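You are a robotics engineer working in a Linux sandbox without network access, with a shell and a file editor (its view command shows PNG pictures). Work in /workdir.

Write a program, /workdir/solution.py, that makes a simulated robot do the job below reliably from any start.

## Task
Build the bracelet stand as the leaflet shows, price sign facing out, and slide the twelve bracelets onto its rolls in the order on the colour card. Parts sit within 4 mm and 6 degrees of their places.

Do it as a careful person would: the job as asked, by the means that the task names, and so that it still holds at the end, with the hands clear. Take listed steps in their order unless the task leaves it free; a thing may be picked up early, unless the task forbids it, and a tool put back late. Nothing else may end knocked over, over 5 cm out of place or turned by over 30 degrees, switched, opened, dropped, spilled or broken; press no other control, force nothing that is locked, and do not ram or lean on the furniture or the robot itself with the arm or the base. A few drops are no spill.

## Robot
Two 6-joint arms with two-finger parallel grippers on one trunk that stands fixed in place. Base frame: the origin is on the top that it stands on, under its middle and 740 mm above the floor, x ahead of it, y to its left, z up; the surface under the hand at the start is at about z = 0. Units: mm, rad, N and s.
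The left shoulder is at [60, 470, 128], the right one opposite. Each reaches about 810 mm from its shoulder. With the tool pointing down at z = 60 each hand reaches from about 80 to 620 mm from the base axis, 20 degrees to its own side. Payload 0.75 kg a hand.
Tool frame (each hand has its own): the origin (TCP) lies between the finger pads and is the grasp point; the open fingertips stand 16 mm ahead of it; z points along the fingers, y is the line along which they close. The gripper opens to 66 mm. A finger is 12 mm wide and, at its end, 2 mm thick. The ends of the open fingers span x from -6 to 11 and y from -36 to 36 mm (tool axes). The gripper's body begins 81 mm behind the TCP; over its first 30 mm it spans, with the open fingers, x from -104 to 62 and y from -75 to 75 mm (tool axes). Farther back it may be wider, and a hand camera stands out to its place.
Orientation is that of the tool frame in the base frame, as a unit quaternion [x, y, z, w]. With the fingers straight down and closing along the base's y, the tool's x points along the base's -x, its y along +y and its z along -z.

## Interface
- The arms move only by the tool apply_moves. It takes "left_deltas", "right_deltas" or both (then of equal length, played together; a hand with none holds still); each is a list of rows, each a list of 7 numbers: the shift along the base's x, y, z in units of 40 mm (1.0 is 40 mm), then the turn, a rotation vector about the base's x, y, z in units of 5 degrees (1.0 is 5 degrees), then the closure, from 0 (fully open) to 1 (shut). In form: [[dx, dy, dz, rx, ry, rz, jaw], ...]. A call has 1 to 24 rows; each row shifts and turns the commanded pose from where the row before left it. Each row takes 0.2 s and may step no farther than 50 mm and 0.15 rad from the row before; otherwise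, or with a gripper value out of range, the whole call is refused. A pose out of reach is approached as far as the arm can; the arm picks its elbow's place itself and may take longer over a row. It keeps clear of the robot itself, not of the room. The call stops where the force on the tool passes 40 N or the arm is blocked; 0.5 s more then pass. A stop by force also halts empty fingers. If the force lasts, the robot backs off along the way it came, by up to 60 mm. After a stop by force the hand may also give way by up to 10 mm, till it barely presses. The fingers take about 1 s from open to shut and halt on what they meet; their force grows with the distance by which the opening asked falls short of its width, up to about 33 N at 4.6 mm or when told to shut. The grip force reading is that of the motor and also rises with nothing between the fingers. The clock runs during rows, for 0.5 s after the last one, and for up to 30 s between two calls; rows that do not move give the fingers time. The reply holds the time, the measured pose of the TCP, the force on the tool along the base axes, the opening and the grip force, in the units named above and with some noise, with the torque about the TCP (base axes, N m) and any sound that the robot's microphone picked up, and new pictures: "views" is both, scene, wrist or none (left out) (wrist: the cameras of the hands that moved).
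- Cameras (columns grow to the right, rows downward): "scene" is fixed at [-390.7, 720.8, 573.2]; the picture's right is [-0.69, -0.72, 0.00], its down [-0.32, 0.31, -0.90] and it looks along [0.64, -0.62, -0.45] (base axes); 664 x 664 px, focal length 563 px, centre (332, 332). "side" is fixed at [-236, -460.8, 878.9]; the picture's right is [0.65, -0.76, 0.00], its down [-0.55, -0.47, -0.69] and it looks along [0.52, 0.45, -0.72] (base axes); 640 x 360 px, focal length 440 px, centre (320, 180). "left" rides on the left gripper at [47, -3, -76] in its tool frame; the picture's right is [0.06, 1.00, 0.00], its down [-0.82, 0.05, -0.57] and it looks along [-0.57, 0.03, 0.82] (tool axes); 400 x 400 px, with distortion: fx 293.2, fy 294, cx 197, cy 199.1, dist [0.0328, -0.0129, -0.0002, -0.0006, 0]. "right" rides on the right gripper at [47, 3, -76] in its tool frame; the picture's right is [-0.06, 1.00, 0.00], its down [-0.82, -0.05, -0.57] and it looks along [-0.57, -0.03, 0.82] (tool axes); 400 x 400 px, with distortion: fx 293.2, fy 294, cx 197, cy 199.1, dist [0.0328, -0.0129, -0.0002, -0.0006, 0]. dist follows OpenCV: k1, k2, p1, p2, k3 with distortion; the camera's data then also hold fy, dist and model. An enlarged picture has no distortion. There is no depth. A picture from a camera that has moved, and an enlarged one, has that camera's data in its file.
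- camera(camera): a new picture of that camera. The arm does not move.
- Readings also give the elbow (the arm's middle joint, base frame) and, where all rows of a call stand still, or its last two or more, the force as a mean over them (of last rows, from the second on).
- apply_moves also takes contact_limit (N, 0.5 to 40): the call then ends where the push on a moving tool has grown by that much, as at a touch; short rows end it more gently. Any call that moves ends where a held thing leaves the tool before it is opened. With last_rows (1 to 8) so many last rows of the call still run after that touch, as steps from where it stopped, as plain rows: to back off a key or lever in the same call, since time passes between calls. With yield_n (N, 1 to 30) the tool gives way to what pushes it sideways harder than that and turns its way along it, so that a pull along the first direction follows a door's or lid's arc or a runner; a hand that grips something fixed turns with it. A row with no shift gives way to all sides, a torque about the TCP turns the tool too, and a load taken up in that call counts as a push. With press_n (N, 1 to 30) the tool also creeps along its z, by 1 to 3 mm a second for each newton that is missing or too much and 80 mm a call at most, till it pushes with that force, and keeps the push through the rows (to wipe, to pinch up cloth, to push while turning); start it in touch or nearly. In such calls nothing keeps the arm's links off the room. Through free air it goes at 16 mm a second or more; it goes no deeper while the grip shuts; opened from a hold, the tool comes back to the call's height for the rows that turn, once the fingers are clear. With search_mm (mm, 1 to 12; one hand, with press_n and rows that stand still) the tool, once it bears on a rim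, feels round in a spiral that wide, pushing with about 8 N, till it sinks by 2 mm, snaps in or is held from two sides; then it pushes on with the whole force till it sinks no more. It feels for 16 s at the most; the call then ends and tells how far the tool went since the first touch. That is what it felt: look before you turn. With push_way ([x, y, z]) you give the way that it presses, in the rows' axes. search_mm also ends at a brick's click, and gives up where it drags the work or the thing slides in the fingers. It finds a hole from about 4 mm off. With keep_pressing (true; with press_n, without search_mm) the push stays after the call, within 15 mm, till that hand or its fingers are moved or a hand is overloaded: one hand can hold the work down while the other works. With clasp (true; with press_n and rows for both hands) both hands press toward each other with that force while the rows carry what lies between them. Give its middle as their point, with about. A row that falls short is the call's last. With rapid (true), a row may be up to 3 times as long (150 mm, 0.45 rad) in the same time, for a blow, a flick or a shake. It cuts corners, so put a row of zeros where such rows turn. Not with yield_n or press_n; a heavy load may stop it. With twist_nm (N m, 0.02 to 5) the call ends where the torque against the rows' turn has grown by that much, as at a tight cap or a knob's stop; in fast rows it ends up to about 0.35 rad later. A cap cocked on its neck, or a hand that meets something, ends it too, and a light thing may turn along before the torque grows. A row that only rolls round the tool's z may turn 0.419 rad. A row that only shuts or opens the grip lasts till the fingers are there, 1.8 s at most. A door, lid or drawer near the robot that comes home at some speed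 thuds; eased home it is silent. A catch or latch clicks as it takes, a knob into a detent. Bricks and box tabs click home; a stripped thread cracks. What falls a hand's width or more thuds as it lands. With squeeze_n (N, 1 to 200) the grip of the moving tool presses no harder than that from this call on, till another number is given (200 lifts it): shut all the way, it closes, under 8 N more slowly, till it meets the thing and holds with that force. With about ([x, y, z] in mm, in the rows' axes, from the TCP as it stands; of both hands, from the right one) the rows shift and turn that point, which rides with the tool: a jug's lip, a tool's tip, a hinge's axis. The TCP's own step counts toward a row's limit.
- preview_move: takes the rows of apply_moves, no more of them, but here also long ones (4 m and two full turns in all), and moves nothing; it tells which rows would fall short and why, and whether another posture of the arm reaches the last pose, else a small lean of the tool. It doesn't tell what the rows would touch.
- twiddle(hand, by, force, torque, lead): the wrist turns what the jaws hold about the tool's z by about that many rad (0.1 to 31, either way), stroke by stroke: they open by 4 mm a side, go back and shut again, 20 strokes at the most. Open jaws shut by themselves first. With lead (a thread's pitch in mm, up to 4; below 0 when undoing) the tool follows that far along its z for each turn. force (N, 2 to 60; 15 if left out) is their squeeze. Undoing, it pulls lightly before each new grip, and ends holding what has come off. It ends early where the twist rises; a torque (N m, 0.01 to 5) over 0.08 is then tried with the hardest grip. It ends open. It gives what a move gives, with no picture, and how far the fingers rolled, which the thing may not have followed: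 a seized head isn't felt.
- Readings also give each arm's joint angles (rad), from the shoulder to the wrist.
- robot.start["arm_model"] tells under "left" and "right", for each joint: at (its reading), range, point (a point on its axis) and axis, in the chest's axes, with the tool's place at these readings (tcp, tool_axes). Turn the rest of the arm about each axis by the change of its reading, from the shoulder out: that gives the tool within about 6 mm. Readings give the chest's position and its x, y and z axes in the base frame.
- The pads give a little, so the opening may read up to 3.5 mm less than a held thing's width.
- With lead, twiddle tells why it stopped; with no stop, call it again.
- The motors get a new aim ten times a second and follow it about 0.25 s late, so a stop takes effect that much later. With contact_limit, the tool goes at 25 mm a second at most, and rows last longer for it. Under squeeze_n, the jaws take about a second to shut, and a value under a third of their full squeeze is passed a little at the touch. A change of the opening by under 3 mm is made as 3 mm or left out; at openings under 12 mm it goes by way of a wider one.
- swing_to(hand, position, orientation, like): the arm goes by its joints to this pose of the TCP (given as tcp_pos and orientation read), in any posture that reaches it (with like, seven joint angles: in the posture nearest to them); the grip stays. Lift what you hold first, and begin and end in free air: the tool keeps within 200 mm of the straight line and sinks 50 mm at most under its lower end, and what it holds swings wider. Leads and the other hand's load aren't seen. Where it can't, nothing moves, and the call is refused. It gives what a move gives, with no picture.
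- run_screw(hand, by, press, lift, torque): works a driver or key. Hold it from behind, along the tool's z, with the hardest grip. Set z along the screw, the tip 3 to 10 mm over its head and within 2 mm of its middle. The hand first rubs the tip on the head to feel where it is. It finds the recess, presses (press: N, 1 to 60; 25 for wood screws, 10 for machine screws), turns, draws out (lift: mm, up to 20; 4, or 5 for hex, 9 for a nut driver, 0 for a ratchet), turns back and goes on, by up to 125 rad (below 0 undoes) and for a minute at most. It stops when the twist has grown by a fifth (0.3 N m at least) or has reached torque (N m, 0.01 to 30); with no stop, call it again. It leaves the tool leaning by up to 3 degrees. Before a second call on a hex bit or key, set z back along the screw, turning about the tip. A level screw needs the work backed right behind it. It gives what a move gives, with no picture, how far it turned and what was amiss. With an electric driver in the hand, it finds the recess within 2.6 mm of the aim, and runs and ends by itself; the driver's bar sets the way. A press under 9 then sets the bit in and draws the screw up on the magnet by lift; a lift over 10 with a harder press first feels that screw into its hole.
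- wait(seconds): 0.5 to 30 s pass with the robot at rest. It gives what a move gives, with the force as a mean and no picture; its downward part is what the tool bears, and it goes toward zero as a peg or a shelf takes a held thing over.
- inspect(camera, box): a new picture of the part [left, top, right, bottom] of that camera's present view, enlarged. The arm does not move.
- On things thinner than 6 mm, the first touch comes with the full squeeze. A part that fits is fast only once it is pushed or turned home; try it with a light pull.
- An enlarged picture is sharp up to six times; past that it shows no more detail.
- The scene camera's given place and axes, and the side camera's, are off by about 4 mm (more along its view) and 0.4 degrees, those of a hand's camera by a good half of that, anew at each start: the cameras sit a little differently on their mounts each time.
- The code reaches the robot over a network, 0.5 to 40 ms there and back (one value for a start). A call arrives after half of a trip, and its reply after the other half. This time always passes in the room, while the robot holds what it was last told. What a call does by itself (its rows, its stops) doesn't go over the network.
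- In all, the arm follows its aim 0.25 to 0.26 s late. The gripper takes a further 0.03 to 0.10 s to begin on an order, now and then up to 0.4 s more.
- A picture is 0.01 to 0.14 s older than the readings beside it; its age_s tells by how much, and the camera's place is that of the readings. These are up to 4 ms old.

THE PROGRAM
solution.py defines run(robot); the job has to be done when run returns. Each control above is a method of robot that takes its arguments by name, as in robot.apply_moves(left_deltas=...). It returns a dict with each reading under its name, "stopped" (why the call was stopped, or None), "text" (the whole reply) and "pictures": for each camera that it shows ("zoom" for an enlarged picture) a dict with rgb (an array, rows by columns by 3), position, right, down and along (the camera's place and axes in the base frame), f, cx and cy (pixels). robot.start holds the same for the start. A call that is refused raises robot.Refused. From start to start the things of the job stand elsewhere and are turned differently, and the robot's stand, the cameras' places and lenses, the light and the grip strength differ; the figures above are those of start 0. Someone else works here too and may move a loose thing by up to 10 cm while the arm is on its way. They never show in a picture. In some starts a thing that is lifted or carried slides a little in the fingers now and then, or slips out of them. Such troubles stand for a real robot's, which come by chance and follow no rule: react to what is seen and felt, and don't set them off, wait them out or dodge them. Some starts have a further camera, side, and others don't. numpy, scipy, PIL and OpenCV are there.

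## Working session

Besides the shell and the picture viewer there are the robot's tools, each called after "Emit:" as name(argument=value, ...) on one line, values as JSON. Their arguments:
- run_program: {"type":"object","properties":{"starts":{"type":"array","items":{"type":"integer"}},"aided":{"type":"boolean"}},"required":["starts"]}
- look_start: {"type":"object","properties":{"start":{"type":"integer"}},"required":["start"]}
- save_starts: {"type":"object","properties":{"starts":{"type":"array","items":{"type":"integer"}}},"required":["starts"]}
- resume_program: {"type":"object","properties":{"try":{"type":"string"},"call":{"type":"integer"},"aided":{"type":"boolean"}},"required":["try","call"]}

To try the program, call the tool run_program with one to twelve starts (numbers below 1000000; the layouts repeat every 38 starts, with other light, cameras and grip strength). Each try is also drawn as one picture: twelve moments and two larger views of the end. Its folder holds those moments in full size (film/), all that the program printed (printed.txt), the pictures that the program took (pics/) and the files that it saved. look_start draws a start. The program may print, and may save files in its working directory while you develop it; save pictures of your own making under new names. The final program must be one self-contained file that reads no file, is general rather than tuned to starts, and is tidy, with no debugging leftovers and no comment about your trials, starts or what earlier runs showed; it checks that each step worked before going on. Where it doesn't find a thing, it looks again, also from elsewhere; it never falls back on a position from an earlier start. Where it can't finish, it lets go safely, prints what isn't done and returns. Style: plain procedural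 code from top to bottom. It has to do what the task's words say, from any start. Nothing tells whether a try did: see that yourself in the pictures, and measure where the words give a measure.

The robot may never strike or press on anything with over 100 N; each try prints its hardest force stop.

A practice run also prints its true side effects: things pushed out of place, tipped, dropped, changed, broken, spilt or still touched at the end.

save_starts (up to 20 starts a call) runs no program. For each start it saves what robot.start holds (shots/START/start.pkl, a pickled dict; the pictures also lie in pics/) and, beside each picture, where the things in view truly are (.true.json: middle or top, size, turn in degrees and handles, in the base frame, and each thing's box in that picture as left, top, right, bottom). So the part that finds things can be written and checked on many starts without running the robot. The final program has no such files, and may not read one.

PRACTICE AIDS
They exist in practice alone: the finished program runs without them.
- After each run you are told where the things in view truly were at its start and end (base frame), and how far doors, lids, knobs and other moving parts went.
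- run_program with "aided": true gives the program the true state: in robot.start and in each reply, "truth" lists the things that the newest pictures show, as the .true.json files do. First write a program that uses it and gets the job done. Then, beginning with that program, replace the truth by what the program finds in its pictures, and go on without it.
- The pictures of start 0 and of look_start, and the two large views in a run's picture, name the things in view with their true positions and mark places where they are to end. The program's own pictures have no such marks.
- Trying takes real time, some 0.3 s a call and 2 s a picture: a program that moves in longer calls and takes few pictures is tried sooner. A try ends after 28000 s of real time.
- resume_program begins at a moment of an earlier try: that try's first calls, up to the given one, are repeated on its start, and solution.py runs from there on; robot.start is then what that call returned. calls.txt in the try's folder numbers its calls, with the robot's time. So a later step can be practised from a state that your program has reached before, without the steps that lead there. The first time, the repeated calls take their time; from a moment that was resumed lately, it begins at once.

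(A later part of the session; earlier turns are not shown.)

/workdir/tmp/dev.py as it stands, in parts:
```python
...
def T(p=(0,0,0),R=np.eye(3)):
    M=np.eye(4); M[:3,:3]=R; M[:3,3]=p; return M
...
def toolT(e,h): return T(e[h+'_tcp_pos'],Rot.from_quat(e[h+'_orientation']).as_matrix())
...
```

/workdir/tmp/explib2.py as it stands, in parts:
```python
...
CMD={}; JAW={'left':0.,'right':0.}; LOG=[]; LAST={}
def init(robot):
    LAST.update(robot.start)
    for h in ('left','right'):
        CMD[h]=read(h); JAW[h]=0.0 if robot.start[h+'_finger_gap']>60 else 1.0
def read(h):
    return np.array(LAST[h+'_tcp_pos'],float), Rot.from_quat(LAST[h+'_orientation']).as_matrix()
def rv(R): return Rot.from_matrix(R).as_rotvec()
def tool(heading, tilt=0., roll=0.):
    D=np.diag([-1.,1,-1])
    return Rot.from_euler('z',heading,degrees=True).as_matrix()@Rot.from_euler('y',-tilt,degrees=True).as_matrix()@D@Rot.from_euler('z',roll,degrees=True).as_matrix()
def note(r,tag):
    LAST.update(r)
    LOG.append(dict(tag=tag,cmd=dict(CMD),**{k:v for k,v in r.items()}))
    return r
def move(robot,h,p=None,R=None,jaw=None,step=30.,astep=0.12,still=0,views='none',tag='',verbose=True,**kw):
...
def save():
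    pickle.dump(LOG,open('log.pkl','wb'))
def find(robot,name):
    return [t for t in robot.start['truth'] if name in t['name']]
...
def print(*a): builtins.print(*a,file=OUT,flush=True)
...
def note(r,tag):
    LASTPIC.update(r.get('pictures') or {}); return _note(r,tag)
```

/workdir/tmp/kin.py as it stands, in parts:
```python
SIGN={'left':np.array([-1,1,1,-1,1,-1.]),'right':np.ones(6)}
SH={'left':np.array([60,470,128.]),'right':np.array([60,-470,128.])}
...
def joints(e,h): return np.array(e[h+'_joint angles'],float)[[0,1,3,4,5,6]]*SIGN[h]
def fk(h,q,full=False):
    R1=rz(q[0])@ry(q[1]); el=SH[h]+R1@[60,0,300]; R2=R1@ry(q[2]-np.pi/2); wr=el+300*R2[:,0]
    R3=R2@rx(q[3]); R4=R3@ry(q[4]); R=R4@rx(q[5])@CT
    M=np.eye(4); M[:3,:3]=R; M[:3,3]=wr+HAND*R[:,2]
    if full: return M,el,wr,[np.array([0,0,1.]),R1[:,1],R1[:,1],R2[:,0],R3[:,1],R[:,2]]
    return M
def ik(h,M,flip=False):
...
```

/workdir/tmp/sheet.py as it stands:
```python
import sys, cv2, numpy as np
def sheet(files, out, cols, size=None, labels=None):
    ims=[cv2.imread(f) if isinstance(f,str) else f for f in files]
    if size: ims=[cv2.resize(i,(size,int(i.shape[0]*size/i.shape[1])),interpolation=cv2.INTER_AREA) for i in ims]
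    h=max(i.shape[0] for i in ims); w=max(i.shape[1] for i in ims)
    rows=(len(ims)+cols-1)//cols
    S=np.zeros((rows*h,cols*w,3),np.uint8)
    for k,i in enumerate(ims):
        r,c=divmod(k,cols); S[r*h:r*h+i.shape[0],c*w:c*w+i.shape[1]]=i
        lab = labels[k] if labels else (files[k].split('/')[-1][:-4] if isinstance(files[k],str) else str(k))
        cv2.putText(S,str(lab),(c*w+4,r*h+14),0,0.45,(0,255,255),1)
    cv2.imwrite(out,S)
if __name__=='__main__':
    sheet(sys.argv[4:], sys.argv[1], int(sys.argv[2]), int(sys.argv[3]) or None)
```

View /workdir/tmp/a.png

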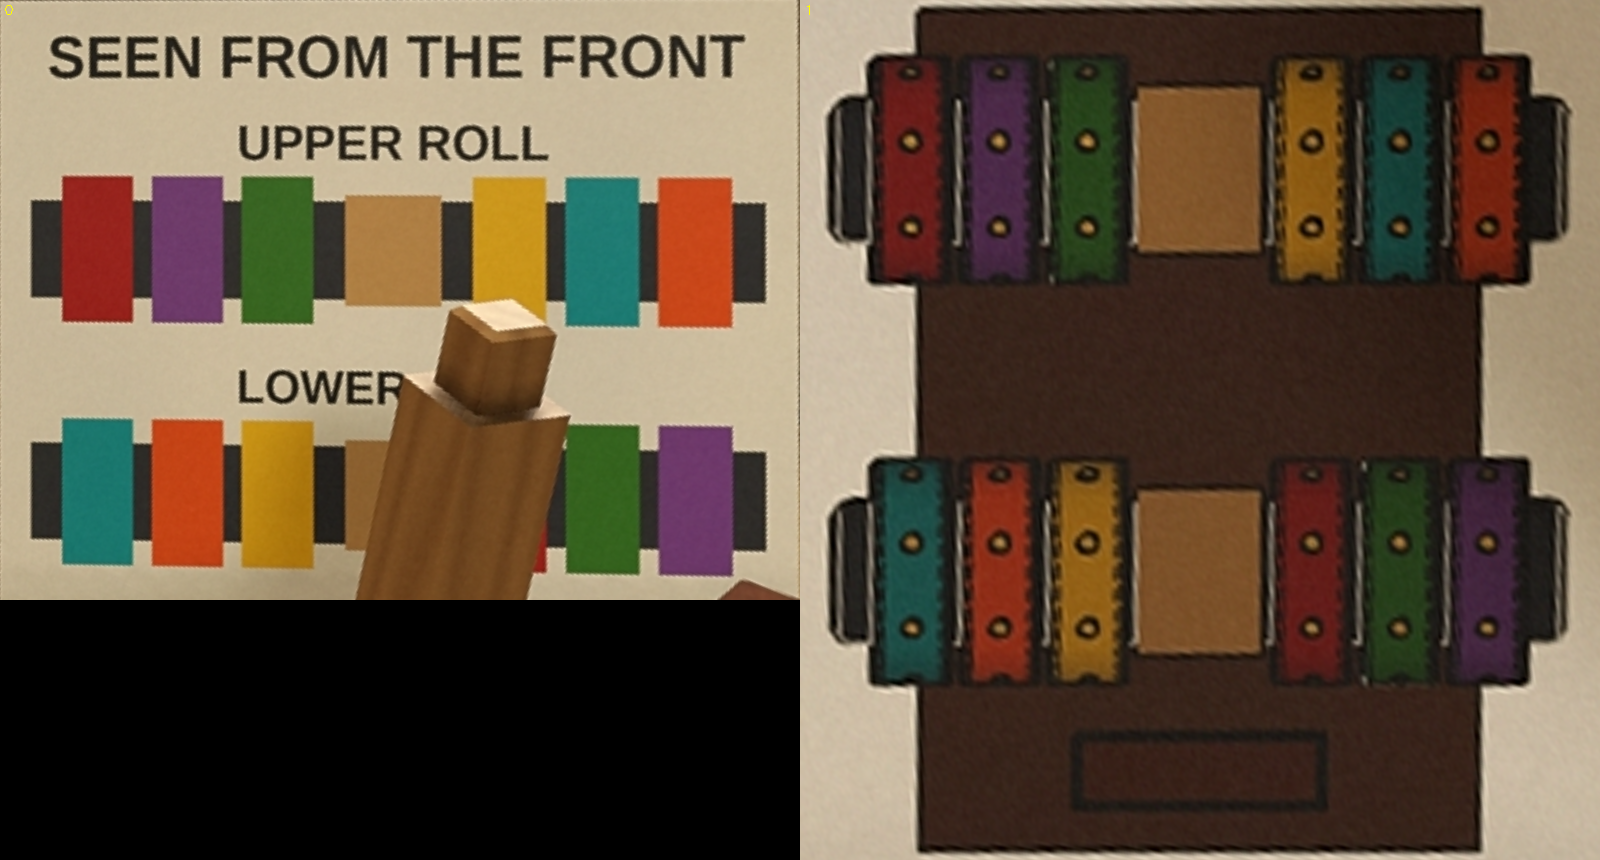

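```bash
cd /workdir
cd tmp; cat > m8.py <<'EOF'
from dev import *
exec(open('kin.py').read())
np.set_printoptions(precision=2,suppress=True,linewidth=200)
log=pickle.load(open('../runs/003_start1/log.pkl','rb'))
for e in log[3:35]:
    qc=ik('left',T(*e['cmd']['left'])); q=joints(e,'left'); 
    print(e['tag'][:3],np.degrees(q-qc)[[0,1,2,4]],np.degrees(q)[[0,1,2,4]])
log=pickle.load(open('../runs/004_start14/log.pkl','rb'))
for e in log:
    if e['tag']=='look' and e.get('pictures') and 'left' in e['pictures']:
        C=T(*e['cmd']['left']); qc=ik('left',C); M=toolT(e,'left'); w=fk('left',qc,True)[2]-SH['left']
        print(int(np.linalg.norm(w)),np.degrees(qc).round(0),(M[:3,3]-C[:3,3]).round(1),np.degrees(Rot.from_matrix(M[:3,:3]@C[:3,:3].T).as_rotvec()).round(1),e['left_ft_force'])
EOF
python3 m8.py
```

```text
zer [ 0.07  0.1  -0.13  0.05] [-40.79   8.08  81.42  91.5 ]
up [-0.04 -0.15 -0.09  0.1 ] [-40.91  10.43  62.4  108.  ]
zer [-0.04 -0.09 -0.26  0.21] [-40.91  10.49  62.22 108.12]
zer [-0.04 -0.09 -0.26  0.21] [-40.91  10.49  62.22 108.12]
x+1 [-0.14  0.02 -0.36  0.2 ] [-40.91  10.77  61.88 108.17]
x+1 [-0.23 -0.04 -0.29  0.13] [-40.91  10.89  61.71 108.17]
x+1 [-0.21  0.01 -0.33  0.17] [-40.79  11.12  61.42 108.29]
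x+1 [-0.19  0.01 -0.42  0.22] [-40.68  11.29  61.08 108.4 ]
x+1 [-0.22  0.06 -0.34  0.26] [-40.62  11.52  60.91 108.52]
x+1 [-0.2  -0.06 -0.38  0.24] [-40.51  11.57  60.62 108.58]
x-1 [-0.11  0.12 -0.63  0.31] [-40.51  11.57  60.62 108.58]
x-1 [-0.01  0.29 -0.88  0.39] [-40.51  11.57  60.62 108.58]
x-1 [ 0.08  0.47 -1.13  0.46] [-40.51  11.57  60.62 108.58]
x-1 [ 0.17  0.65 -1.21  0.47] [-40.51  11.57  60.79 108.52]
x-1 [ 0.15  0.82 -1.16  0.43] [-40.62  11.57  61.08 108.4 ]
x-1 [ 0.07  0.99 -0.89  0.21] [-40.79  11.57  61.59 108.12]
x-1 [ 0.16  1.17 -1.02  0.28] [-40.79  11.57  61.71 108.12]
x-1 [ 0.03  1.28 -0.97  0.35] [-41.02  11.52  61.99 108.12]
z+1 [ 0.03  1.21 -0.68  0.12] [-41.02  11.52  61.99 108.12]
z+1 [ 0.03  1.14 -0.38  0.07] [-41.02  11.52  61.99 108.29]
z+1 [ 0.03  1.07 -0.19  0.07] [-41.02  11.52  61.88 108.52]
z+1 [ 0.03  1.   -0.29  0.01] [-41.02  11.52  61.48 108.69]
z+1 [ 0.03  0.92 -0.04  0.01] [-41.02  11.52  61.42 108.92]
z+1 [ 0.03  0.85 -0.25  0.06] [-41.02  11.52  60.91 109.21]
z-1 [ 0.03  0.92 -0.79  0.29] [-41.02  11.52  60.68 109.21]
z-1 [ 0.03  1.   -1.09  0.41] [-41.02  11.52  60.68 109.09]
z-1 [ 0.03  0.96 -1.28  0.53] [-41.02  11.4   60.79 108.98]
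z-1 [ 0.03  1.03 -1.35  0.58] [-41.02  11.4   61.02 108.8 ]
z-1 [ 0.03  1.1  -1.59  0.81] [-41.02  11.4   61.08 108.8 ]
z-1 [ 0.03  1.17 -1.26  0.52] [-41.02  11.4   61.71 108.29]
z-1 [ 0.03  1.24 -1.15  0.46] [-41.02  11.4   62.11 108.  ]
z-1 [ 0.03  1.3  -1.28  0.46] [-41.02  11.4   62.28 107.77]
588 [-43.  31.  39.  -5. 104.  97.] [ 0.  -0.  -0.5] [0.8 1.9 0.3] [-4.4, 3.7, -2.2]
325 [-80. -34. 126.  33.  68. -22.] [ 2.2 -0.6  3.3] [ 0.1  0.6 -0.6] [0.3, -2.8, 1.6]
303 [-37. -33. 131. -39.  50. -23.] [-1.4  0.6  3.9] [-0.1 -0.4  0.4] [-0.9, 0.0, 2.2]
275 [-14. -10. 137. -81.  67.  -9.] [-1.8  1.2  3.8] [ 0.8 -0.5  1. ] [0.7, -1.4, 2.4]
335 [-52. -26. 124.  18.  50.  41.] [-0.8  2.1 -4.5] [ 0.5  1.9 -0.3] [1.0, -1.1, -0.8]
369 [-60.  -3. 116.  11.  38.  14.] [-3.5  4.8 -0.1] [ 0.3  0.8 -0.6] [-1.8, 3.8, -1.1]
409 [-38.  -9. 106.  -5.  54.  61.] [-2.5 -0.2 -7.7] [ 0.8  2.  -0.5] [0.8, -1.2, -3.4]
591 [-55.  46.  37.  -1. 107. -18.] [-2.5  1.6 -1.3] [-0.1  0.2 -0.2] [-6.0, 9.4, -2.4]
586 [-68.  45.  40.  26.  88. 140.] [-0.7  1.  -7.3] [2.  1.  0.8] [2.3, -7.1, 2.3]
395 [-54.  -2. 110. -27.  46. -49.] [ 0.  -0.3 -3.7] [1.  0.1 0.3] [2.6, -3.9, -0.4]
340 [-45.  -8. 123. -46.  37. -34.] [-1.3  1.2 -2.9] [0.9 0.2 0.6] [3.7, -4.2, 0.1]
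288 [-34. -43. 134. -16.  31. 148.] [ 0.6 -1.   1.2] [ 0.9  1.8 -0.5] [2.4, -2.7, 2.8]
402 [-19. -14. 108. -58.  77. -45.] [-1.3  1.5  1.1] [ 0.9 -0.2  0.8] [-2.5, -0.8, -2.3]
570 [-72.  23.  51.  38.  90. 118.] [ 0.2  0.1 -1.6] [1.6 1.7 0.4] [-2.9, 8.0, -4.4]
339 [ -43.  -19.  123.  -56.   21. -112.] [ 1.  -0.9 -2. ] [2.  0.6 0.1] [3.8, -2.7, 0.5]
555 [-51.  19.  58.   3.  97.  48.] [0.6 1.8 1. ] [0.  1.4 0.2] [-5.2, 5.7, -3.4]
382 [-80. -17. 113.  31.  74.   0.] [ 0.5 -1.6  0.1] [ 0.7  1.  -0.3] [-0.2, -5.4, 1.9]
567 [-17.  23.  52. -23. 119.  38.] [0.  2.4 1.8] [-0.5  0.9  0.6] [-7.8, 1.7, -3.7]
558 [-53.   8.  57. -23.  96. -92.] [ 3.2 -4.1 -5.3] [1.7 0.2 0.3] [3.1, -3.9, 2.7]
298 [-25. -22. 132. -78.  46. -68.] [-0.1 -0.8  1. ] [1.4 0.8 0.4] [5.1, -2.2, 1.6]
343 [ -39.  -14.  122.  -52.   27. -137.] [-3.2  2.5 -0.9] [ 1.9  0.9 -0.3] [-2.0, 3.2, -1.6]
551 [-40.  12.  60. -30.  93. -90.] [1.  1.7 0.4] [ 1.1 -0.1  0.9] [-4.7, 4.5, -5.0]
378 [-57. -15. 114.   0.  58.  -1.] [ 1.5  0.  -1. ] [ 0.1  0.6 -0.1] [2.7, -4.6, 1.0]
468 [-41.  -9.  90.   1.  82.  56.] [-1.8  1.8  0.4] [-0.5  1.6 -0.2] [-3.8, 2.6, -3.7]
591 [-73.  37.  36.  46. 103.  80.] [-2.7 -0.5 -0.9] [0.9 1.6 0.1] [-3.6, 11.4, -4.6]
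288 [ -21.  -20.  135.  -68.   29. -149.] [-1.  -0.1 -0.8] [ 1.3  1.4 -0.7] [4.0, -1.3, 0.4]
```

```bash
cd /workdir; cat tmp/explib2.py > solution.py; cat >> solution.py <<'EOF'
def both(robot,Q,views='wrist',tag=''):
    rows={}; n=1
    q0={h:ik(h,T(*CMD[h])) for h in Q}
    q0={h:joints(LAST,h) if q0[h] is None else q0[h] for h in Q}
    while True:
        for h in Q:
            P=[T(*CMD[h])]+[fk(h,q0[h]+(Q[h]-q0[h])*s) for s in np.linspace(0,1,n+1)[1:]]
            rows[h]=[np.r_[(b[:3,3]-a[:3,3])/40,np.degrees(rv(b[:3,:3]@a[:3,:3].T))/5,JAW[h]].tolist() for a,b in zip(P,P[1:])]
        if max(max(np.linalg.norm(r[:3]),np.linalg.norm(r[3:6])/1.5) for h in Q for r in rows[h])<1: break
        n+=1
    for h in Q: M=fk(h,Q[h]); CMD[h]=(M[:3,3],M[:3,:3]); rows[h]+=[[0]*6+[JAW[h]]]*2
    for i in range(0,n+2,24):
        a={h+'_deltas':rows[h][i:i+24] for h in Q}
        if i+24>=n+2 and views!='none': a['views']=views
        r=note(robot.apply_moves(**a),tag)
        if r['stopped'] or 'out of reach' in r['text']: print('TROUBLE',r['text'])
def survey(h,psi,r,pitch,H):
    s=1 if h=='right' else -1
    R=tool(s*psi,55-pitch); cam=SH[h]*[1,1,0]+[r*np.cos(np.radians(psi)),s*r*np.sin(np.radians(psi)),H]
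    return ik(h,T(cam-R@[47,0,-76],R))
def run(robot):
    init(robot); note(robot.start,'start'); rng=np.random.default_rng(1)
    base=np.array(find(robot,'base')[0]['centre'])
    for h in SH: move(robot,h,CMD[h][0]*[1,1,0]+[-30,0,290],verbose=False)
    for k,(psi,r,pitch,H) in enumerate([(56,200,85,370),(28,230,85,370),(-12,230,85,370),(-3,340,62,370),(22,340,62,370),(45,340,62,370)]):
        both(robot,{h:survey(h,psi,r,pitch,H) for h in SH},tag='survey')
        if k==1 and robot.start['left_tcp_pos'][1]>380:
            for g in (55,42,22,16,0,66):
                for h in SH: JAW[h]=1-g/66
                note(robot.apply_moves(left_deltas=[[0]*6+[JAW[h]]]*4,right_deltas=[[0]*6+[JAW[h]]]*4,views='wrist'),'gap')
                if g in(0,66): note(robot.inspect(camera='left',box=[137,100,257,220] if g==0 else [70,60,330,320]),'tip')
    PARK={h:survey(h,5,200,75,400) for h in SH}
    both(robot,PARK,'none')
    for h in SH:
        C=[]
        for az in range(-180,180,15):
          for el in (45,60,75,88):
            for roll in (-90,-45,0,45,90):
              for dist in (300,400):
                R=tool(az,90-el-25); ax=R@np.array([-.4226,0,.9063]); R=Rot.from_rotvec(ax*np.radians(roll)).as_matrix()@R
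                M=T(base-dist*ax-R@[47,0,-76],R); q=ik(h,M)
                if q is None or q[4]<.4 or abs(q[3])>1.8 or abs(q[5])>2.4: continue
                pts=np.array([M[:3,3]+M[:3,:3]@c for c in ([0,0,16],[-104,0,-110],[62,75,-90],[62,-75,-90],[0,0,-250])])
                if (pts[:,2]<225).any() or (pts[:,0]>560).any() or (np.hypot(pts[:,0],pts[:,1])<150).any(): continue
                C.append(q)
        C=np.array(C); ch=[PARK[h]]; w=np.array([2,1.5,1.5,1,1.5,.6])
        for k in range(5): ch.append(C[np.min([np.linalg.norm((C-c)*w,axis=1) for c in ch],0).argmax()])
        print(h,len(C))
        for q in sorted(ch[1:],key=lambda q:q[5]):
            q0=ik(h,T(*CMD[h]))
            if min(fk(h,q0+(q-q0)*s)[2,3] for s in np.linspace(0,1,9))<220: both(robot,{h:PARK[h]},'none')
            both(robot,{h:q},tag='calib')
        both(robot,{h:PARK[h]},'none')
    save()
EOF
```

```text
(no output)
```

Emit:
run_program(starts=[13,0,2,43,9,49,12,17,56], aided=true)

```text
start 13: the program crashed; ended at 2 s after 2 calls; force stops 0; side effects: none; picture: runs/006_start13/film.png
truly, at the start (base frame, mm): weighted stand base middle [395.0, 100.0, 15.0], turned -90.0 degrees; short oak post middle [490.0, 318.0, 57.0], turned -90.0 degrees; velvet roll middle [395.0, -150.0, 21.0], turned -90.0 degrees; studded bracelet middle [305.0, 530.0, 10.0], turned -124.0 degrees; studded bracelet middle [531.0, 469.0, 10.0], turned 72.0 degrees; studded bracelet middle [398.0, 253.0, 10.0], turned 109.0 degrees; studded bracelet middle [470.0, -13.0, 10.0], turned 94.0 degrees; studded bracelet middle [366.0, -321.0, 10.0], turned 137.0 degrees; studded bracelet middle [326.0, -25.0, 10.0], turned -150.0 degrees; tall oak post middle [490.0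, 382.0, 95.0], turned -90.0 degrees; velvet roll middle [469.0, -202.0, 21.0], turned -80.0 degrees; studded bracelet middle [574.0, 276.0, 10.0], turned 102.0 degrees; studded bracelet middle [395.0, 344.0, 10.0], turned 59.0 degrees; studded bracelet middle [163.0, 216.0, 10.0], turned -73.0 degrees; studded bracelet middle [190.0, -288.0, 10.0], turned 56.0 degrees; studded bracelet middle [182.0, -88.0, 10.0], turned 179.0 degrees
truly, at the end (base frame, mm): weighted stand base middle [395.0, 100.0, 15.0], turned -90.0 degrees; short oak post middle [490.0, 318.0, 57.0], turned -90.0 degrees; velvet roll middle [395.0, -150.0, 21.0], turned -90.0 degrees; studded bracelet middle [305.0, 530.0, 10.0], turned -124.0 degrees; studded bracelet middle [531.0, 469.0, 10.0], turned 72.0 degrees; studded bracelet middle [398.0, 253.0, 10.0], turned 109.0 degrees; studded bracelet middle [470.0, -13.0, 10.0], turned 94.0 degrees; studded bracelet middle [366.0, -321.0, 10.0], turned 137.0 degrees; studded bracelet middle [326.0, -25.0, 10.0], turned -150.0 degrees; tall oak post middle [490.0, 382.0, 95.0], turned -90.0 degrees; velvet roll middle [469.0, -202.0, 21.0], turned -80.0 degrees; studded bracelet middle [574.0, 276.0, 10.0], turned 102.0 degrees; studded bracelet middle [395.0, 344.0, 10.0], turned 59.0 degrees; studded bracelet middle [163.0, 216.0, 10.0], turned -73.0 degrees; studded bracelet middle [190.0, -288.0, 10.0], turned 56.0 degrees; studded bracelet middle [182.0, -88.0, 10.0], turned 179.0 degrees
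Traceback (most recent call last):
  File "solution.py", line 124, in run
    both(robot,{h:survey(h,psi,r,pitch,H) for h in SH},tag='survey')
    ~~~~^^^^^^^^^^^^^^^^^^^^^^^^^^^^^^^^^^^^^^^^^^^^^^^^^^^^^^^^^^^^
  File "solution.py", line 105, in both
    P=[T(*CMD[h])]+[fk(h,q0[h]+(Q[h]-q0[h])*s) for s in np.linspace(0,1,n+1)[1:]]
                                ~~~~^~~~~~
TypeError: unsupported operand type(s) for -: 'NoneType' and 'float'

start 0: the program crashed; ended at 2 s after 2 calls; force stops 0; side effects: none; picture: runs/006_start0/film.png
truly, at the start (base frame, mm): weighted stand base middle [547.0, 102.0, 15.0], turned 96.0 degrees; short oak post middle [443.0, 362.0, 57.0], turned -71.0 degrees; velvet roll middle [395.0, -150.0, 21.0], turned -90.0 degrees; studded bracelet middle [540.0, 421.0, 10.0], turned -75.0 degrees; studded bracelet middle [104.0, 121.0, 10.0], turned -16.0 degrees; studded bracelet middle [362.0, 84.0, 10.0], turned -116.0 degrees; studded bracelet middle [153.0, 4.0, 10.0], turned 39.0 degrees; studded bracelet middle [396.0, -26.0, 10.0], turned 106.0 degrees; studded bracelet middle [142.0, -96.0, 10.0], turned -134.0 degrees; tall oak post middle [421.0, 422.0, 95.0], turned -71.0 degrees; velvet roll middle [477.0, -220.0, 21.0], turned -102.0 degrees; studded bracelet middle [284.0, 483.0, 10.0], turned 23.0 degrees; studded bracelet middle [341.0, 188.0, 10.0], turned 167.0 degrees; studded bracelet middle [255.0, 398.0, 10.0], turned -154.0 degrees; studded bracelet middle [382.0, -313.0, 10.0], turned -17.0 degrees; studded bracelet middle [254.0, -341.0, 10.0], turned 165.0 degrees
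truly, at the end (base frame, mm): weighted stand base middle [547.0, 102.0, 15.0], turned 96.0 degrees; short oak post middle [443.0, 362.0, 57.0], turned -71.0 degrees; velvet roll middle [395.0, -150.0, 21.0], turned -90.0 degrees; studded bracelet middle [540.0, 421.0, 10.0], turned -75.0 degrees; studded bracelet middle [104.0, 121.0, 10.0], turned -16.0 degrees; studded bracelet middle [362.0, 84.0, 10.0], turned -116.0 degrees; studded bracelet middle [153.0, 4.0, 10.0], turned 39.0 degrees; studded bracelet middle [396.0, -26.0, 10.0], turned 106.0 degrees; studded bracelet middle [142.0, -96.0, 10.0], turned -134.0 degrees; tall oak post middle [421.0, 422.0, 95.0], turned -71.0 degrees; velvet roll middle [477.0, -220.0, 21.0], turned -102.0 degrees; studded bracelet middle [284.0, 483.0, 10.0], turned 23.0 degrees; studded bracelet middle [341.0, 188.0, 10.0], turned 167.0 degrees; studded bracelet middle [255.0, 398.0, 10.0], turned -154.0 degrees; studded bracelet middle [382.0, -313.0, 10.0], turned -17.0 degrees; studded bracelet middle [254.0, -341.0, 10.0], turned 165.0 degrees
Traceback (most recent call last):
  File "solution.py", line 124, in run
    both(robot,{h:survey(h,psi,r,pitch,H) for h in SH},tag='survey')
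    ~~~~^^^^^^^^^^^^^^^^^^^^^^^^^^^^^^^^^^^^^^^^^^^^^^^^^^^^^^^^^^^^
  File "solution.py", line 105, in both
    P=[T(*CMD[h])]+[fk(h,q0[h]+(Q[h]-q0[h])*s) for s in np.linspace(0,1,n+1)[1:]]
                                ~~~~^~~~~~
TypeError: unsupported operand type(s) for -: 'NoneType' and 'float'

start 2: the program crashed; ended at 2 s after 2 calls; force stops 0; side effects: none; picture: runs/006_start2/film.png
truly, at the start (base frame, mm): weighted stand base middle [419.0, -17.0, 15.0], turned 177.0 degrees; short oak post middle [399.0, 148.0, 57.0], turned -73.0 degrees; velvet roll middle [375.0, -318.0, 21.0], turned -89.0 degrees; studded bracelet middle [381.0, 293.0, 10.0], turned 28.0 degrees; studded bracelet middle [318.0, 444.0, 10.0], turned 122.0 degrees; studded bracelet middle [236.0, 62.0, 10.0], turned -139.0 degrees; studded bracelet middle [256.0, -430.0, 10.0], turned -99.0 degrees; studded bracelet middle [145.0, -237.0, 10.0], turned 176.0 degrees; studded bracelet middle [354.0, -194.0, 10.0], turned 27.0 degrees; tall oak post middle [380.0, 209.0, 95.0], turned -73.0 degrees; velvet roll middle [459.0, -307.0, 21.0], turned 105.0 degrees; studded bracelet middle [500.0, 281.0, 10.0], turned 144.0 degrees; studded bracelet middle [536.0, 367.0, 10.0], turned -37.0 degrees; studded bracelet middle [87.0, 271.0, 10.0], turned -85.0 degrees; studded bracelet middle [142.0, -319.0, 10.0], turned 81.0 degrees; studded bracelet middle [223.0, -49.0, 10.0], turned 100.0 degrees
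truly, at the end (base frame, mm): weighted stand base middle [419.0, -17.0, 15.0], turned 177.0 degrees; short oak post middle [399.0, 148.0, 57.0], turned -73.0 degrees; velvet roll middle [375.0, -318.0, 21.0], turned -89.0 degrees; studded bracelet middle [381.0, 293.0, 10.0], turned 28.0 degrees; studded bracelet middle [318.0, 444.0, 10.0], turned 122.0 degrees; studded bracelet middle [236.0, 62.0, 10.0], turned -139.0 degrees; studded bracelet middle [256.0, -430.0, 10.0], turned -99.0 degrees; studded bracelet middle [145.0, -237.0, 10.0], turned 176.0 degrees; studded bracelet middle [354.0, -194.0, 10.0], turned 27.0 degrees; tall oak post middle [380.0, 209.0, 95.0], turned -73.0 degrees; velvet roll middle [459.0, -307.0, 21.0], turned 105.0 degrees; studded bracelet middle [500.0, 281.0, 10.0], turned 144.0 degrees; studded bracelet middle [536.0, 367.0, 10.0], turned -37.0 degrees; studded bracelet middle [87.0, 271.0, 10.0], turned -85.0 degrees; studded bracelet middle [142.0, -319.0, 10.0], turned 81.0 degrees; studded bracelet middle [223.0, -49.0, 10.0], turned 100.0 degrees
Traceback (most recent call last):
  File "solution.py", line 124, in run
    both(robot,{h:survey(h,psi,r,pitch,H) for h in SH},tag='survey')
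    ~~~~^^^^^^^^^^^^^^^^^^^^^^^^^^^^^^^^^^^^^^^^^^^^^^^^^^^^^^^^^^^^
  File "solution.py", line 105, in both
    P=[T(*CMD[h])]+[fk(h,q0[h]+(Q[h]-q0[h])*s) for s in np.linspace(0,1,n+1)[1:]]
                                ~~~~^~~~~~
TypeError: unsupported operand type(s) for -: 'NoneType' and 'float'

start 43: the program crashed; ended at 2 s after 2 calls; force stops 0; side effects: none; picture: runs/006_start43/film.png
truly, at the start (base frame, mm): weighted stand base middle [193.0, 103.0, 15.0], turned 61.0 degrees; short oak post middle [520.0, 314.0, 57.0], turned -109.0 degrees; velvet roll middle [395.0, -150.0, 21.0], turned -90.0 degrees; studded bracelet middle [397.0, 424.0, 10.0], turned 70.0 degrees; studded bracelet middle [510.0, 166.0, 10.0], turned 123.0 degrees; studded bracelet middle [405.0, 312.0, 10.0], turned 64.0 degrees; studded bracelet middle [349.0, -128.0, 28.0], turned 177.0 degrees; studded bracelet middle [532.0, 71.0, 10.0], turned -106.0 degrees; studded bracelet middle [178.0, -211.0, 10.0], turned 15.0 degrees; tall oak post middle [541.0, 375.0, 95.0], turned -109.0 degrees; velvet roll middle [481.0, -168.0, 21.0], turned -72.0 degrees; studded bracelet middle [91.0, 295.0, 10.0], turned 164.0 degrees; studded bracelet middle [335.0, 522.0, 10.0], turned -151.0 degrees; studded bracelet middle [383.0, 115.0, 10.0], turned 179.0 degrees; studded bracelet middle [282.0, -319.0, 10.0], turned -22.0 degrees; studded bracelet middle [391.0, 34.0, 10.0], turned 131.0 degrees
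truly, at the end (base frame, mm): weighted stand base middle [193.0, 103.0, 15.0], turned 61.0 degrees; short oak post middle [520.0, 314.0, 57.0], turned -109.0 degrees; velvet roll middle [395.0, -150.0, 21.0], turned -90.0 degrees; studded bracelet middle [397.0, 424.0, 10.0], turned 70.0 degrees; studded bracelet middle [510.0, 166.0, 10.0], turned 123.0 degrees; studded bracelet middle [405.0, 312.0, 10.0], turned 64.0 degrees; studded bracelet middle [349.0, -128.0, 28.0], turned 177.0 degrees; studded bracelet middle [532.0, 71.0, 10.0], turned -106.0 degrees; studded bracelet middle [178.0, -211.0, 10.0], turned 15.0 degrees; tall oak post middle [541.0, 375.0, 95.0], turned -109.0 degrees; velvet roll middle [481.0, -168.0, 21.0], turned -72.0 degrees; studded bracelet middle [91.0, 295.0, 10.0], turned 164.0 degrees; studded bracelet middle [335.0, 522.0, 10.0], turned -151.0 degrees; studded bracelet middle [383.0, 115.0, 10.0], turned 179.0 degrees; studded bracelet middle [282.0, -319.0, 10.0], turned -22.0 degrees; studded bracelet middle [391.0, 34.0, 10.0], turned 131.0 degrees
Traceback (most recent call last):
  File "solution.py", line 124, in run
    both(robot,{h:survey(h,psi,r,pitch,H) for h in SH},tag='survey')
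    ~~~~^^^^^^^^^^^^^^^^^^^^^^^^^^^^^^^^^^^^^^^^^^^^^^^^^^^^^^^^^^^^
  File "solution.py", line 105, in both
    P=[T(*CMD[h])]+[fk(h,q0[h]+(Q[h]-q0[h])*s) for s in np.linspace(0,1,n+1)[1:]]
                                ~~~~^~~~~~
TypeError: unsupported operand type(s) for -: 'NoneType' and 'float'

start 9: the program crashed; ended at 2 s after 2 calls; force stops 0; side effects: none; picture: runs/006_start9/film.png
truly, at the start (base frame, mm): weighted stand base middle [345.0, 50.0, 15.0], turned -90.0 degrees; short oak post middle [408.0, 319.0, 57.0], turned -87.0 degrees; velvet roll middle [359.0, -162.0, 21.0], turned -90.0 degrees; studded bracelet middle [137.0, 327.0, 10.0], turned -113.0 degrees; studded bracelet middle [393.0, 181.0, 10.0], turned -161.0 degrees; studded bracelet middle [159.0, 83.0, 28.0], turned 54.0 degrees; studded bracelet middle [261.0, -187.0, 32.0], turned -93.0 degrees; studded bracelet middle [139.0, -31.0, 10.0], turned 46.0 degrees; studded bracelet middle [79.0, -241.0, 10.0], turned -119.0 degrees; tall oak post middle [405.0, 383.0, 95.0], turned -87.0 degrees; velvet roll middle [420.0, -200.0, 21.0], turned -90.0 degrees; studded bracelet middle [324.0, 281.0, 10.0], turned 135.0 degrees; studded bracelet middle [328.0, 356.0, 10.0], turned -142.0 degrees; studded bracelet middle [217.0, 506.0, 10.0], turned 34.0 degrees; studded bracelet middle [129.0, -124.0, 10.0], turned -15.0 degrees; studded bracelet middle [292.0, -56.0, 10.0], turned 33.0 degrees
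truly, at the end (base frame, mm): weighted stand base middle [345.0, 50.0, 15.0], turned -90.0 degrees; short oak post middle [408.0, 319.0, 57.0], turned -87.0 degrees; velvet roll middle [359.0, -162.0, 21.0], turned -90.0 degrees; studded bracelet middle [137.0, 327.0, 10.0], turned -113.0 degrees; studded bracelet middle [393.0, 181.0, 10.0], turned -161.0 degrees; studded bracelet middle [159.0, 83.0, 28.0], turned 54.0 degrees; studded bracelet middle [261.0, -187.0, 32.0], turned -93.0 degrees; studded bracelet middle [139.0, -31.0, 10.0], turned 46.0 degrees; studded bracelet middle [79.0, -241.0, 10.0], turned -119.0 degrees; tall oak post middle [405.0, 383.0, 95.0], turned -87.0 degrees; velvet roll middle [420.0, -200.0, 21.0], turned -90.0 degrees; studded bracelet middle [324.0, 281.0, 10.0], turned 135.0 degrees; studded bracelet middle [328.0, 356.0, 10.0], turned -142.0 degrees; studded bracelet middle [217.0, 506.0, 10.0], turned 34.0 degrees; studded bracelet middle [129.0, -124.0, 10.0], turned -15.0 degrees; studded bracelet middle [292.0, -56.0, 10.0], turned 33.0 degrees
Traceback (most recent call last):
  File "solution.py", line 124, in run
    both(robot,{h:survey(h,psi,r,pitch,H) for h in SH},tag='survey')
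    ~~~~^^^^^^^^^^^^^^^^^^^^^^^^^^^^^^^^^^^^^^^^^^^^^^^^^^^^^^^^^^^^
  File "solution.py", line 105, in both
    P=[T(*CMD[h])]+[fk(h,q0[h]+(Q[h]-q0[h])*s) for s in np.linspace(0,1,n+1)[1:]]
                                ~~~~^~~~~~
TypeError: unsupported operand type(s) for -: 'NoneType' and 'float'

start 49: the program crashed; ended at 2 s after 2 calls; force stops 0; side effects: none; picture: runs/006_start49/film.png
truly, at the start (base frame, mm): weighted stand base middle [481.0, 22.0, 15.0], turned 180.0 degrees; short oak post middle [474.0, 198.0, 57.0], turned -110.0 degrees; velvet roll middle [395.0, -250.0, 21.0], turned -90.0 degrees; studded bracelet middle [554.0, 387.0, 10.0], turned 81.0 degrees; studded bracelet middle [469.0, 420.0, 10.0], turned 92.0 degrees; studded bracelet middle [387.0, 188.0, 10.0], turned -118.0 degrees; studded bracelet middle [358.0, 35.0, 10.0], turned -95.0 degrees; studded bracelet middle [189.0, -326.0, 10.0], turned -173.0 degrees; studded bracelet middle [299.0, -187.0, 28.0], turned 176.0 degrees; tall oak post middle [496.0, 258.0, 95.0], turned -110.0 degrees; velvet roll middle [483.0, -307.0, 21.0], turned -77.0 degrees; studded bracelet middle [236.0, 415.0, 10.0], turned -155.0 degrees; studded bracelet middle [378.0, 353.0, 10.0], turned -111.0 degrees; studded bracelet middle [184.0, 273.0, 10.0], turned -122.0 degrees; studded bracelet middle [132.0, -240.0, 32.0], turned -122.0 degrees; studded bracelet middle [304.0, -407.0, 10.0], turned -77.0 degrees
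truly, at the end (base frame, mm): weighted stand base middle [481.0, 22.0, 15.0], turned 180.0 degrees; short oak post middle [474.0, 198.0, 57.0], turned -110.0 degrees; velvet roll middle [395.0, -250.0, 21.0], turned -90.0 degrees; studded bracelet middle [554.0, 387.0, 10.0], turned 81.0 degrees; studded bracelet middle [469.0, 420.0, 10.0], turned 92.0 degrees; studded bracelet middle [387.0, 188.0, 10.0], turned -118.0 degrees; studded bracelet middle [358.0, 35.0, 10.0], turned -95.0 degrees; studded bracelet middle [189.0, -326.0, 10.0], turned -173.0 degrees; studded bracelet middle [299.0, -187.0, 28.0], turned 176.0 degrees; tall oak post middle [496.0, 258.0, 95.0], turned -110.0 degrees; velvet roll middle [483.0, -307.0, 21.0], turned -77.0 degrees; studded bracelet middle [236.0, 415.0, 10.0], turned -155.0 degrees; studded bracelet middle [378.0, 353.0, 10.0], turned -111.0 degrees; studded bracelet middle [184.0, 273.0, 10.0], turned -122.0 degrees; studded bracelet middle [132.0, -240.0, 32.0], turned -122.0 degrees; studded bracelet middle [304.0, -407.0, 10.0], turned -77.0 degrees
Traceback (most recent call last):
  File "solution.py", line 124, in run
    both(robot,{h:survey(h,psi,r,pitch,H) for h in SH},tag='survey')
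    ~~~~^^^^^^^^^^^^^^^^^^^^^^^^^^^^^^^^^^^^^^^^^^^^^^^^^^^^^^^^^^^^
  File "solution.py", line 105, in both
    P=[T(*CMD[h])]+[fk(h,q0[h]+(Q[h]-q0[h])*s) for s in np.linspace(0,1,n+1)[1:]]
                                ~~~~^~~~~~
TypeError: unsupported operand type(s) for -: 'NoneType' and 'float'

start 12: the program crashed; ended at 2 s after 2 calls; force stops 0; side effects: none; picture: runs/006_start12/film.png
truly, at the start (base frame, mm): weighted stand base middle [425.0, 15.0, 15.0], turned -93.0 degrees; short oak post middle [485.0, 146.0, 57.0], turned -60.0 degrees; velvet roll middle [404.0, -220.0, 21.0], turned -88.0 degrees; studded bracelet middle [198.0, 378.0, 10.0], turned -121.0 degrees; studded bracelet middle [176.0, 56.0, 10.0], turned -84.0 degrees; studded bracelet middle [524.0, 390.0, 10.0], turned 0.0 degrees; studded bracelet middle [129.0, -178.0, 10.0], turned -99.0 degrees; studded bracelet middle [130.0, -65.0, 10.0], turned 143.0 degrees; studded bracelet middle [349.0, -298.0, 28.0], turned 179.0 degrees; tall oak post middle [453.0, 202.0, 95.0], turned -60.0 degrees; velvet roll middle [481.0, -249.0, 21.0], turned -90.0 degrees; studded bracelet middle [395.0, 359.0, 10.0], turned 68.0 degrees; studded bracelet middle [151.0, 238.0, 10.0], turned -89.0 degrees; studded bracelet middle [299.0, 460.0, 10.0], turned 87.0 degrees; studded bracelet middle [197.0, -366.0, 10.0], turned 39.0 degrees; studded bracelet middle [290.0, -175.0, 32.0], turned -90.0 degrees
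truly, at the end (base frame, mm): weighted stand base middle [425.0, 15.0, 15.0], turned -93.0 degrees; short oak post middle [485.0, 146.0, 57.0], turned -60.0 degrees; velvet roll middle [404.0, -220.0, 21.0], turned -88.0 degrees; studded bracelet middle [198.0, 378.0, 10.0], turned -121.0 degrees; studded bracelet middle [176.0, 56.0, 10.0], turned -84.0 degrees; studded bracelet middle [524.0, 390.0, 10.0], turned 0.0 degrees; studded bracelet middle [129.0, -178.0, 10.0], turned -99.0 degrees; studded bracelet middle [130.0, -65.0, 10.0], turned 143.0 degrees; studded bracelet middle [349.0, -298.0, 28.0], turned 179.0 degrees; tall oak post middle [453.0, 202.0, 95.0], turned -60.0 degrees; velvet roll middle [481.0, -249.0, 21.0], turned -90.0 degrees; studded bracelet middle [395.0, 359.0, 10.0], turned 68.0 degrees; studded bracelet middle [151.0, 238.0, 10.0], turned -89.0 degrees; studded bracelet middle [299.0, 460.0, 10.0], turned 87.0 degrees; studded bracelet middle [197.0, -366.0, 10.0], turned 39.0 degrees; studded bracelet middle [290.0, -175.0, 32.0], turned -90.0 degrees
Traceback (most recent call last):
  File "solution.py", line 124, in run
    both(robot,{h:survey(h,psi,r,pitch,H) for h in SH},tag='survey')
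    ~~~~^^^^^^^^^^^^^^^^^^^^^^^^^^^^^^^^^^^^^^^^^^^^^^^^^^^^^^^^^^^^
  File "solution.py", line 105, in both
    P=[T(*CMD[h])]+[fk(h,q0[h]+(Q[h]-q0[h])*s) for s in np.linspace(0,1,n+1)[1:]]
                                ~~~~^~~~~~
TypeError: unsupported operand type(s) for -: 'NoneType' and 'float'

start 17: the program crashed; ended at 2 s after 2 calls; force stops 0; side effects: none; picture: runs/006_start17/film.png
truly, at the start (base frame, mm): weighted stand base middle [389.0, -83.0, 15.0], turned 23.0 degrees; short oak post middle [462.0, 101.0, 57.0], turned -90.0 degrees; velvet roll middle [403.0, -335.0, 21.0], turned -94.0 degrees; studded bracelet middle [479.0, 272.0, 10.0], turned -21.0 degrees; studded bracelet middle [98.0, 210.0, 28.0], turned -113.0 degrees; studded bracelet middle [564.0, 42.0, 10.0], turned -165.0 degrees; studded bracelet middle [313.0, -350.0, 32.0], turned -89.0 degrees; studded bracelet middle [349.0, -535.0, 10.0], turned -13.0 degrees; studded bracelet middle [554.0, -66.0, 10.0], turned -118.0 degrees; tall oak post middle [463.0, 165.0, 95.0], turned -90.0 degrees; velvet roll middle [468.0, -343.0, 21.0], turned -89.0 degrees; studded bracelet middle [395.0, 280.0, 10.0], turned -81.0 degrees; studded bracelet middle [356.0, 368.0, 10.0], turned -157.0 degrees; studded bracelet middle [187.0, -66.0, 10.0], turned -116.0 degrees; studded bracelet middle [118.0, -288.0, 10.0], turned -110.0 degrees; studded bracelet middle [212.0, -221.0, 10.0], turned -152.0 degrees
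truly, at the end (base frame, mm): weighted stand base middle [389.0, -83.0, 15.0], turned 23.0 degrees; short oak post middle [462.0, 101.0, 57.0], turned -90.0 degrees; velvet roll middle [403.0, -335.0, 21.0], turned -94.0 degrees; studded bracelet middle [479.0, 272.0, 10.0], turned -21.0 degrees; studded bracelet middle [98.0, 210.0, 28.0], turned -113.0 degrees; studded bracelet middle [564.0, 42.0, 10.0], turned -165.0 degrees; studded bracelet middle [313.0, -350.0, 32.0], turned -89.0 degrees; studded bracelet middle [349.0, -535.0, 10.0], turned -13.0 degrees; studded bracelet middle [554.0, -66.0, 10.0], turned -118.0 degrees; tall oak post middle [463.0, 165.0, 95.0], turned -90.0 degrees; velvet roll middle [468.0, -343.0, 21.0], turned -89.0 degrees; studded bracelet middle [395.0, 280.0, 10.0], turned -81.0 degrees; studded bracelet middle [356.0, 368.0, 10.0], turned -157.0 degrees; studded bracelet middle [187.0, -66.0, 10.0], turned -116.0 degrees; studded bracelet middle [118.0, -288.0, 10.0], turned -110.0 degrees; studded bracelet middle [212.0, -221.0, 10.0], turned -152.0 degrees
Traceback (most recent call last):
  File "solution.py", line 124, in run
    both(robot,{h:survey(h,psi,r,pitch,H) for h in SH},tag='survey')
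    ~~~~^^^^^^^^^^^^^^^^^^^^^^^^^^^^^^^^^^^^^^^^^^^^^^^^^^^^^^^^^^^^
  File "solution.py", line 105, in both
    P=[T(*CMD[h])]+[fk(h,q0[h]+(Q[h]-q0[h])*s) for s in np.linspace(0,1,n+1)[1:]]
                                ~~~~^~~~~~
TypeError: unsupported operand type(s) for -: 'NoneType' and 'float'

start 56: the program crashed; ended at 2 s after 2 calls; force stops 0; side effects: none; picture: runs/006_start56/film.png
truly, at the start (base frame, mm): weighted stand base middle [594.0, -15.0, 15.0], turned 92.0 degrees; short oak post middle [535.0, 165.0, 57.0], turned -74.0 degrees; velvet roll middle [395.0, -250.0, 21.0], turned -90.0 degrees; studded bracelet middle [397.0, 74.0, 10.0], turned 14.0 degrees; studded bracelet middle [178.0, 183.0, 10.0], turned 88.0 degrees; studded bracelet middle [432.0, 191.0, 10.0], turned -46.0 degrees; studded bracelet middle [356.0, -47.0, 10.0], turned 12.0 degrees; studded bracelet middle [445.0, -405.0, 10.0], turned 122.0 degrees; studded bracelet middle [153.0, -222.0, 10.0], turned -108.0 degrees; tall oak post middle [517.0, 226.0, 95.0], turned -74.0 degrees; velvet roll middle [470.0, -250.0, 21.0], turned -90.0 degrees; studded bracelet middle [235.0, 72.0, 10.0], turned 115.0 degrees; studded bracelet middle [432.0, 356.0, 10.0], turned 50.0 degrees; studded bracelet middle [209.0, 391.0, 10.0], turned -17.0 degrees; studded bracelet middle [348.0, -437.0, 10.0], turned 56.0 degrees; studded bracelet middle [179.0, -316.0, 10.0], turned -137.0 degrees
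truly, at the end (base frame, mm): weighted stand base middle [594.0, -15.0, 15.0], turned 92.0 degrees; short oak post middle [535.0, 165.0, 57.0], turned -74.0 degrees; velvet roll middle [395.0, -250.0, 21.0], turned -90.0 degrees; studded bracelet middle [397.0, 74.0, 10.0], turned 14.0 degrees; studded bracelet middle [178.0, 183.0, 10.0], turned 88.0 degrees; studded bracelet middle [432.0, 191.0, 10.0], turned -46.0 degrees; studded bracelet middle [356.0, -47.0, 10.0], turned 12.0 degrees; studded bracelet middle [445.0, -405.0, 10.0], turned 122.0 degrees; studded bracelet middle [153.0, -222.0, 10.0], turned -108.0 degrees; tall oak post middle [517.0, 226.0, 95.0], turned -74.0 degrees; velvet roll middle [470.0, -250.0, 21.0], turned -90.0 degrees; studded bracelet middle [235.0, 72.0, 10.0], turned 115.0 degrees; studded bracelet middle [432.0, 356.0, 10.0], turned 50.0 degrees; studded bracelet middle [209.0, 391.0, 10.0], turned -17.0 degrees; studded bracelet middle [348.0, -437.0, 10.0], turned 56.0 degrees; studded bracelet middle [179.0, -316.0, 10.0], turned -137.0 degrees
Traceback (most recent call last):
  File "solution.py", line 124, in run
    both(robot,{h:survey(h,psi,r,pitch,H) for h in SH},tag='survey')
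    ~~~~^^^^^^^^^^^^^^^^^^^^^^^^^^^^^^^^^^^^^^^^^^^^^^^^^^^^^^^^^^^^
  File "solution.py", line 105, in both
    P=[T(*CMD[h])]+[fk(h,q0[h]+(Q[h]-q0[h])*s) for s in np.linspace(0,1,n+1)[1:]]
                                ~~~~^~~~~~
TypeError: unsupported operand type(s) for -: 'NoneType' and 'float'
```

```bash
cd /workdir
cat > tmp/mock.py <<'EOF'
import sys, pickle, json, runpy, numpy as np, os
from scipy.spatial.transform import Rotation as Rot
exec(open('/workdir/tmp/kin.py').read())
class Robot:
    class Refused(Exception): pass
    def __init__(s,n):
        s.start=pickle.load(open(f'/workdir/shots/{n}/start.pkl','rb'))
        s.start['truth']=json.load(open(f'/workdir/shots/{n}/pics/000_scene.true.json'))['things']; s.r=dict(s.start); s.n=0
        s.M={}
        for h in SH:
            M=np.eye(4); M[:3,3]=s.start[h+'_tcp_pos']; M[:3,:3]=Rot.from_quat(s.start[h+'_orientation']).as_matrix(); s.M[h]=M
    def apply_moves(s,views=None,**k):
        for h in SH:
            rows=k.get(h+'_deltas') or []
            assert len(rows)<=24
            for r in rows:
                assert np.linalg.norm(r[:3])<=1.25 and np.linalg.norm(r[3:6])*5<=np.degrees(.15)
                s.M[h][:3,3]+=np.array(r[:3])*40; s.M[h][:3,:3]=Rot.from_rotvec(np.radians(r[3:6])*5).as_matrix()@s.M[h][:3,:3]
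            s.r[h+'_tcp_pos']=s.M[h][:3,3].tolist(); s.r[h+'_orientation']=Rot.from_matrix(s.M[h][:3,:3]).as_quat().tolist()
            q=ik(h,s.M[h])
            if q is not None: s.r[h+'_joint angles']=np.insert(q*SIGN[h],2,0).tolist()
        s.n+=1; return dict(s.r)
    def camera(s,camera): return dict(s.r)
    def inspect(s,camera,box): return dict(s.r)
os.chdir('/workdir/tmp')
for n in sys.argv[1:]:
    r=Robot(n); runpy.run_path('/workdir/solution.py')['run'](r); print(n,'ok',r.n,open('out.txt').read()[-200:])
EOF
sed -i 's/\[(56,200,85,370),(28,230,85,370),(-12,230,85,370),(-3,340,62,370),(22,340,62,370),(45,340,62,370)\]/[(56,170,72,350),(25,170,72,350),(-12,170,72,350),(-3,340,62,350),(22,340,62,350),(45,340,62,350)]/; s/survey(h,5,200,75,400)/survey(h,5,200,55,400)/' solution.py; python3 tmp/mock.py 13 0 2 5 9 11 12 17 18 2>&1 | tail -30
```

```text
Still running in the background as job /tmp/bash_jobs.1000/9c90fad5875f (pid 1574).
```

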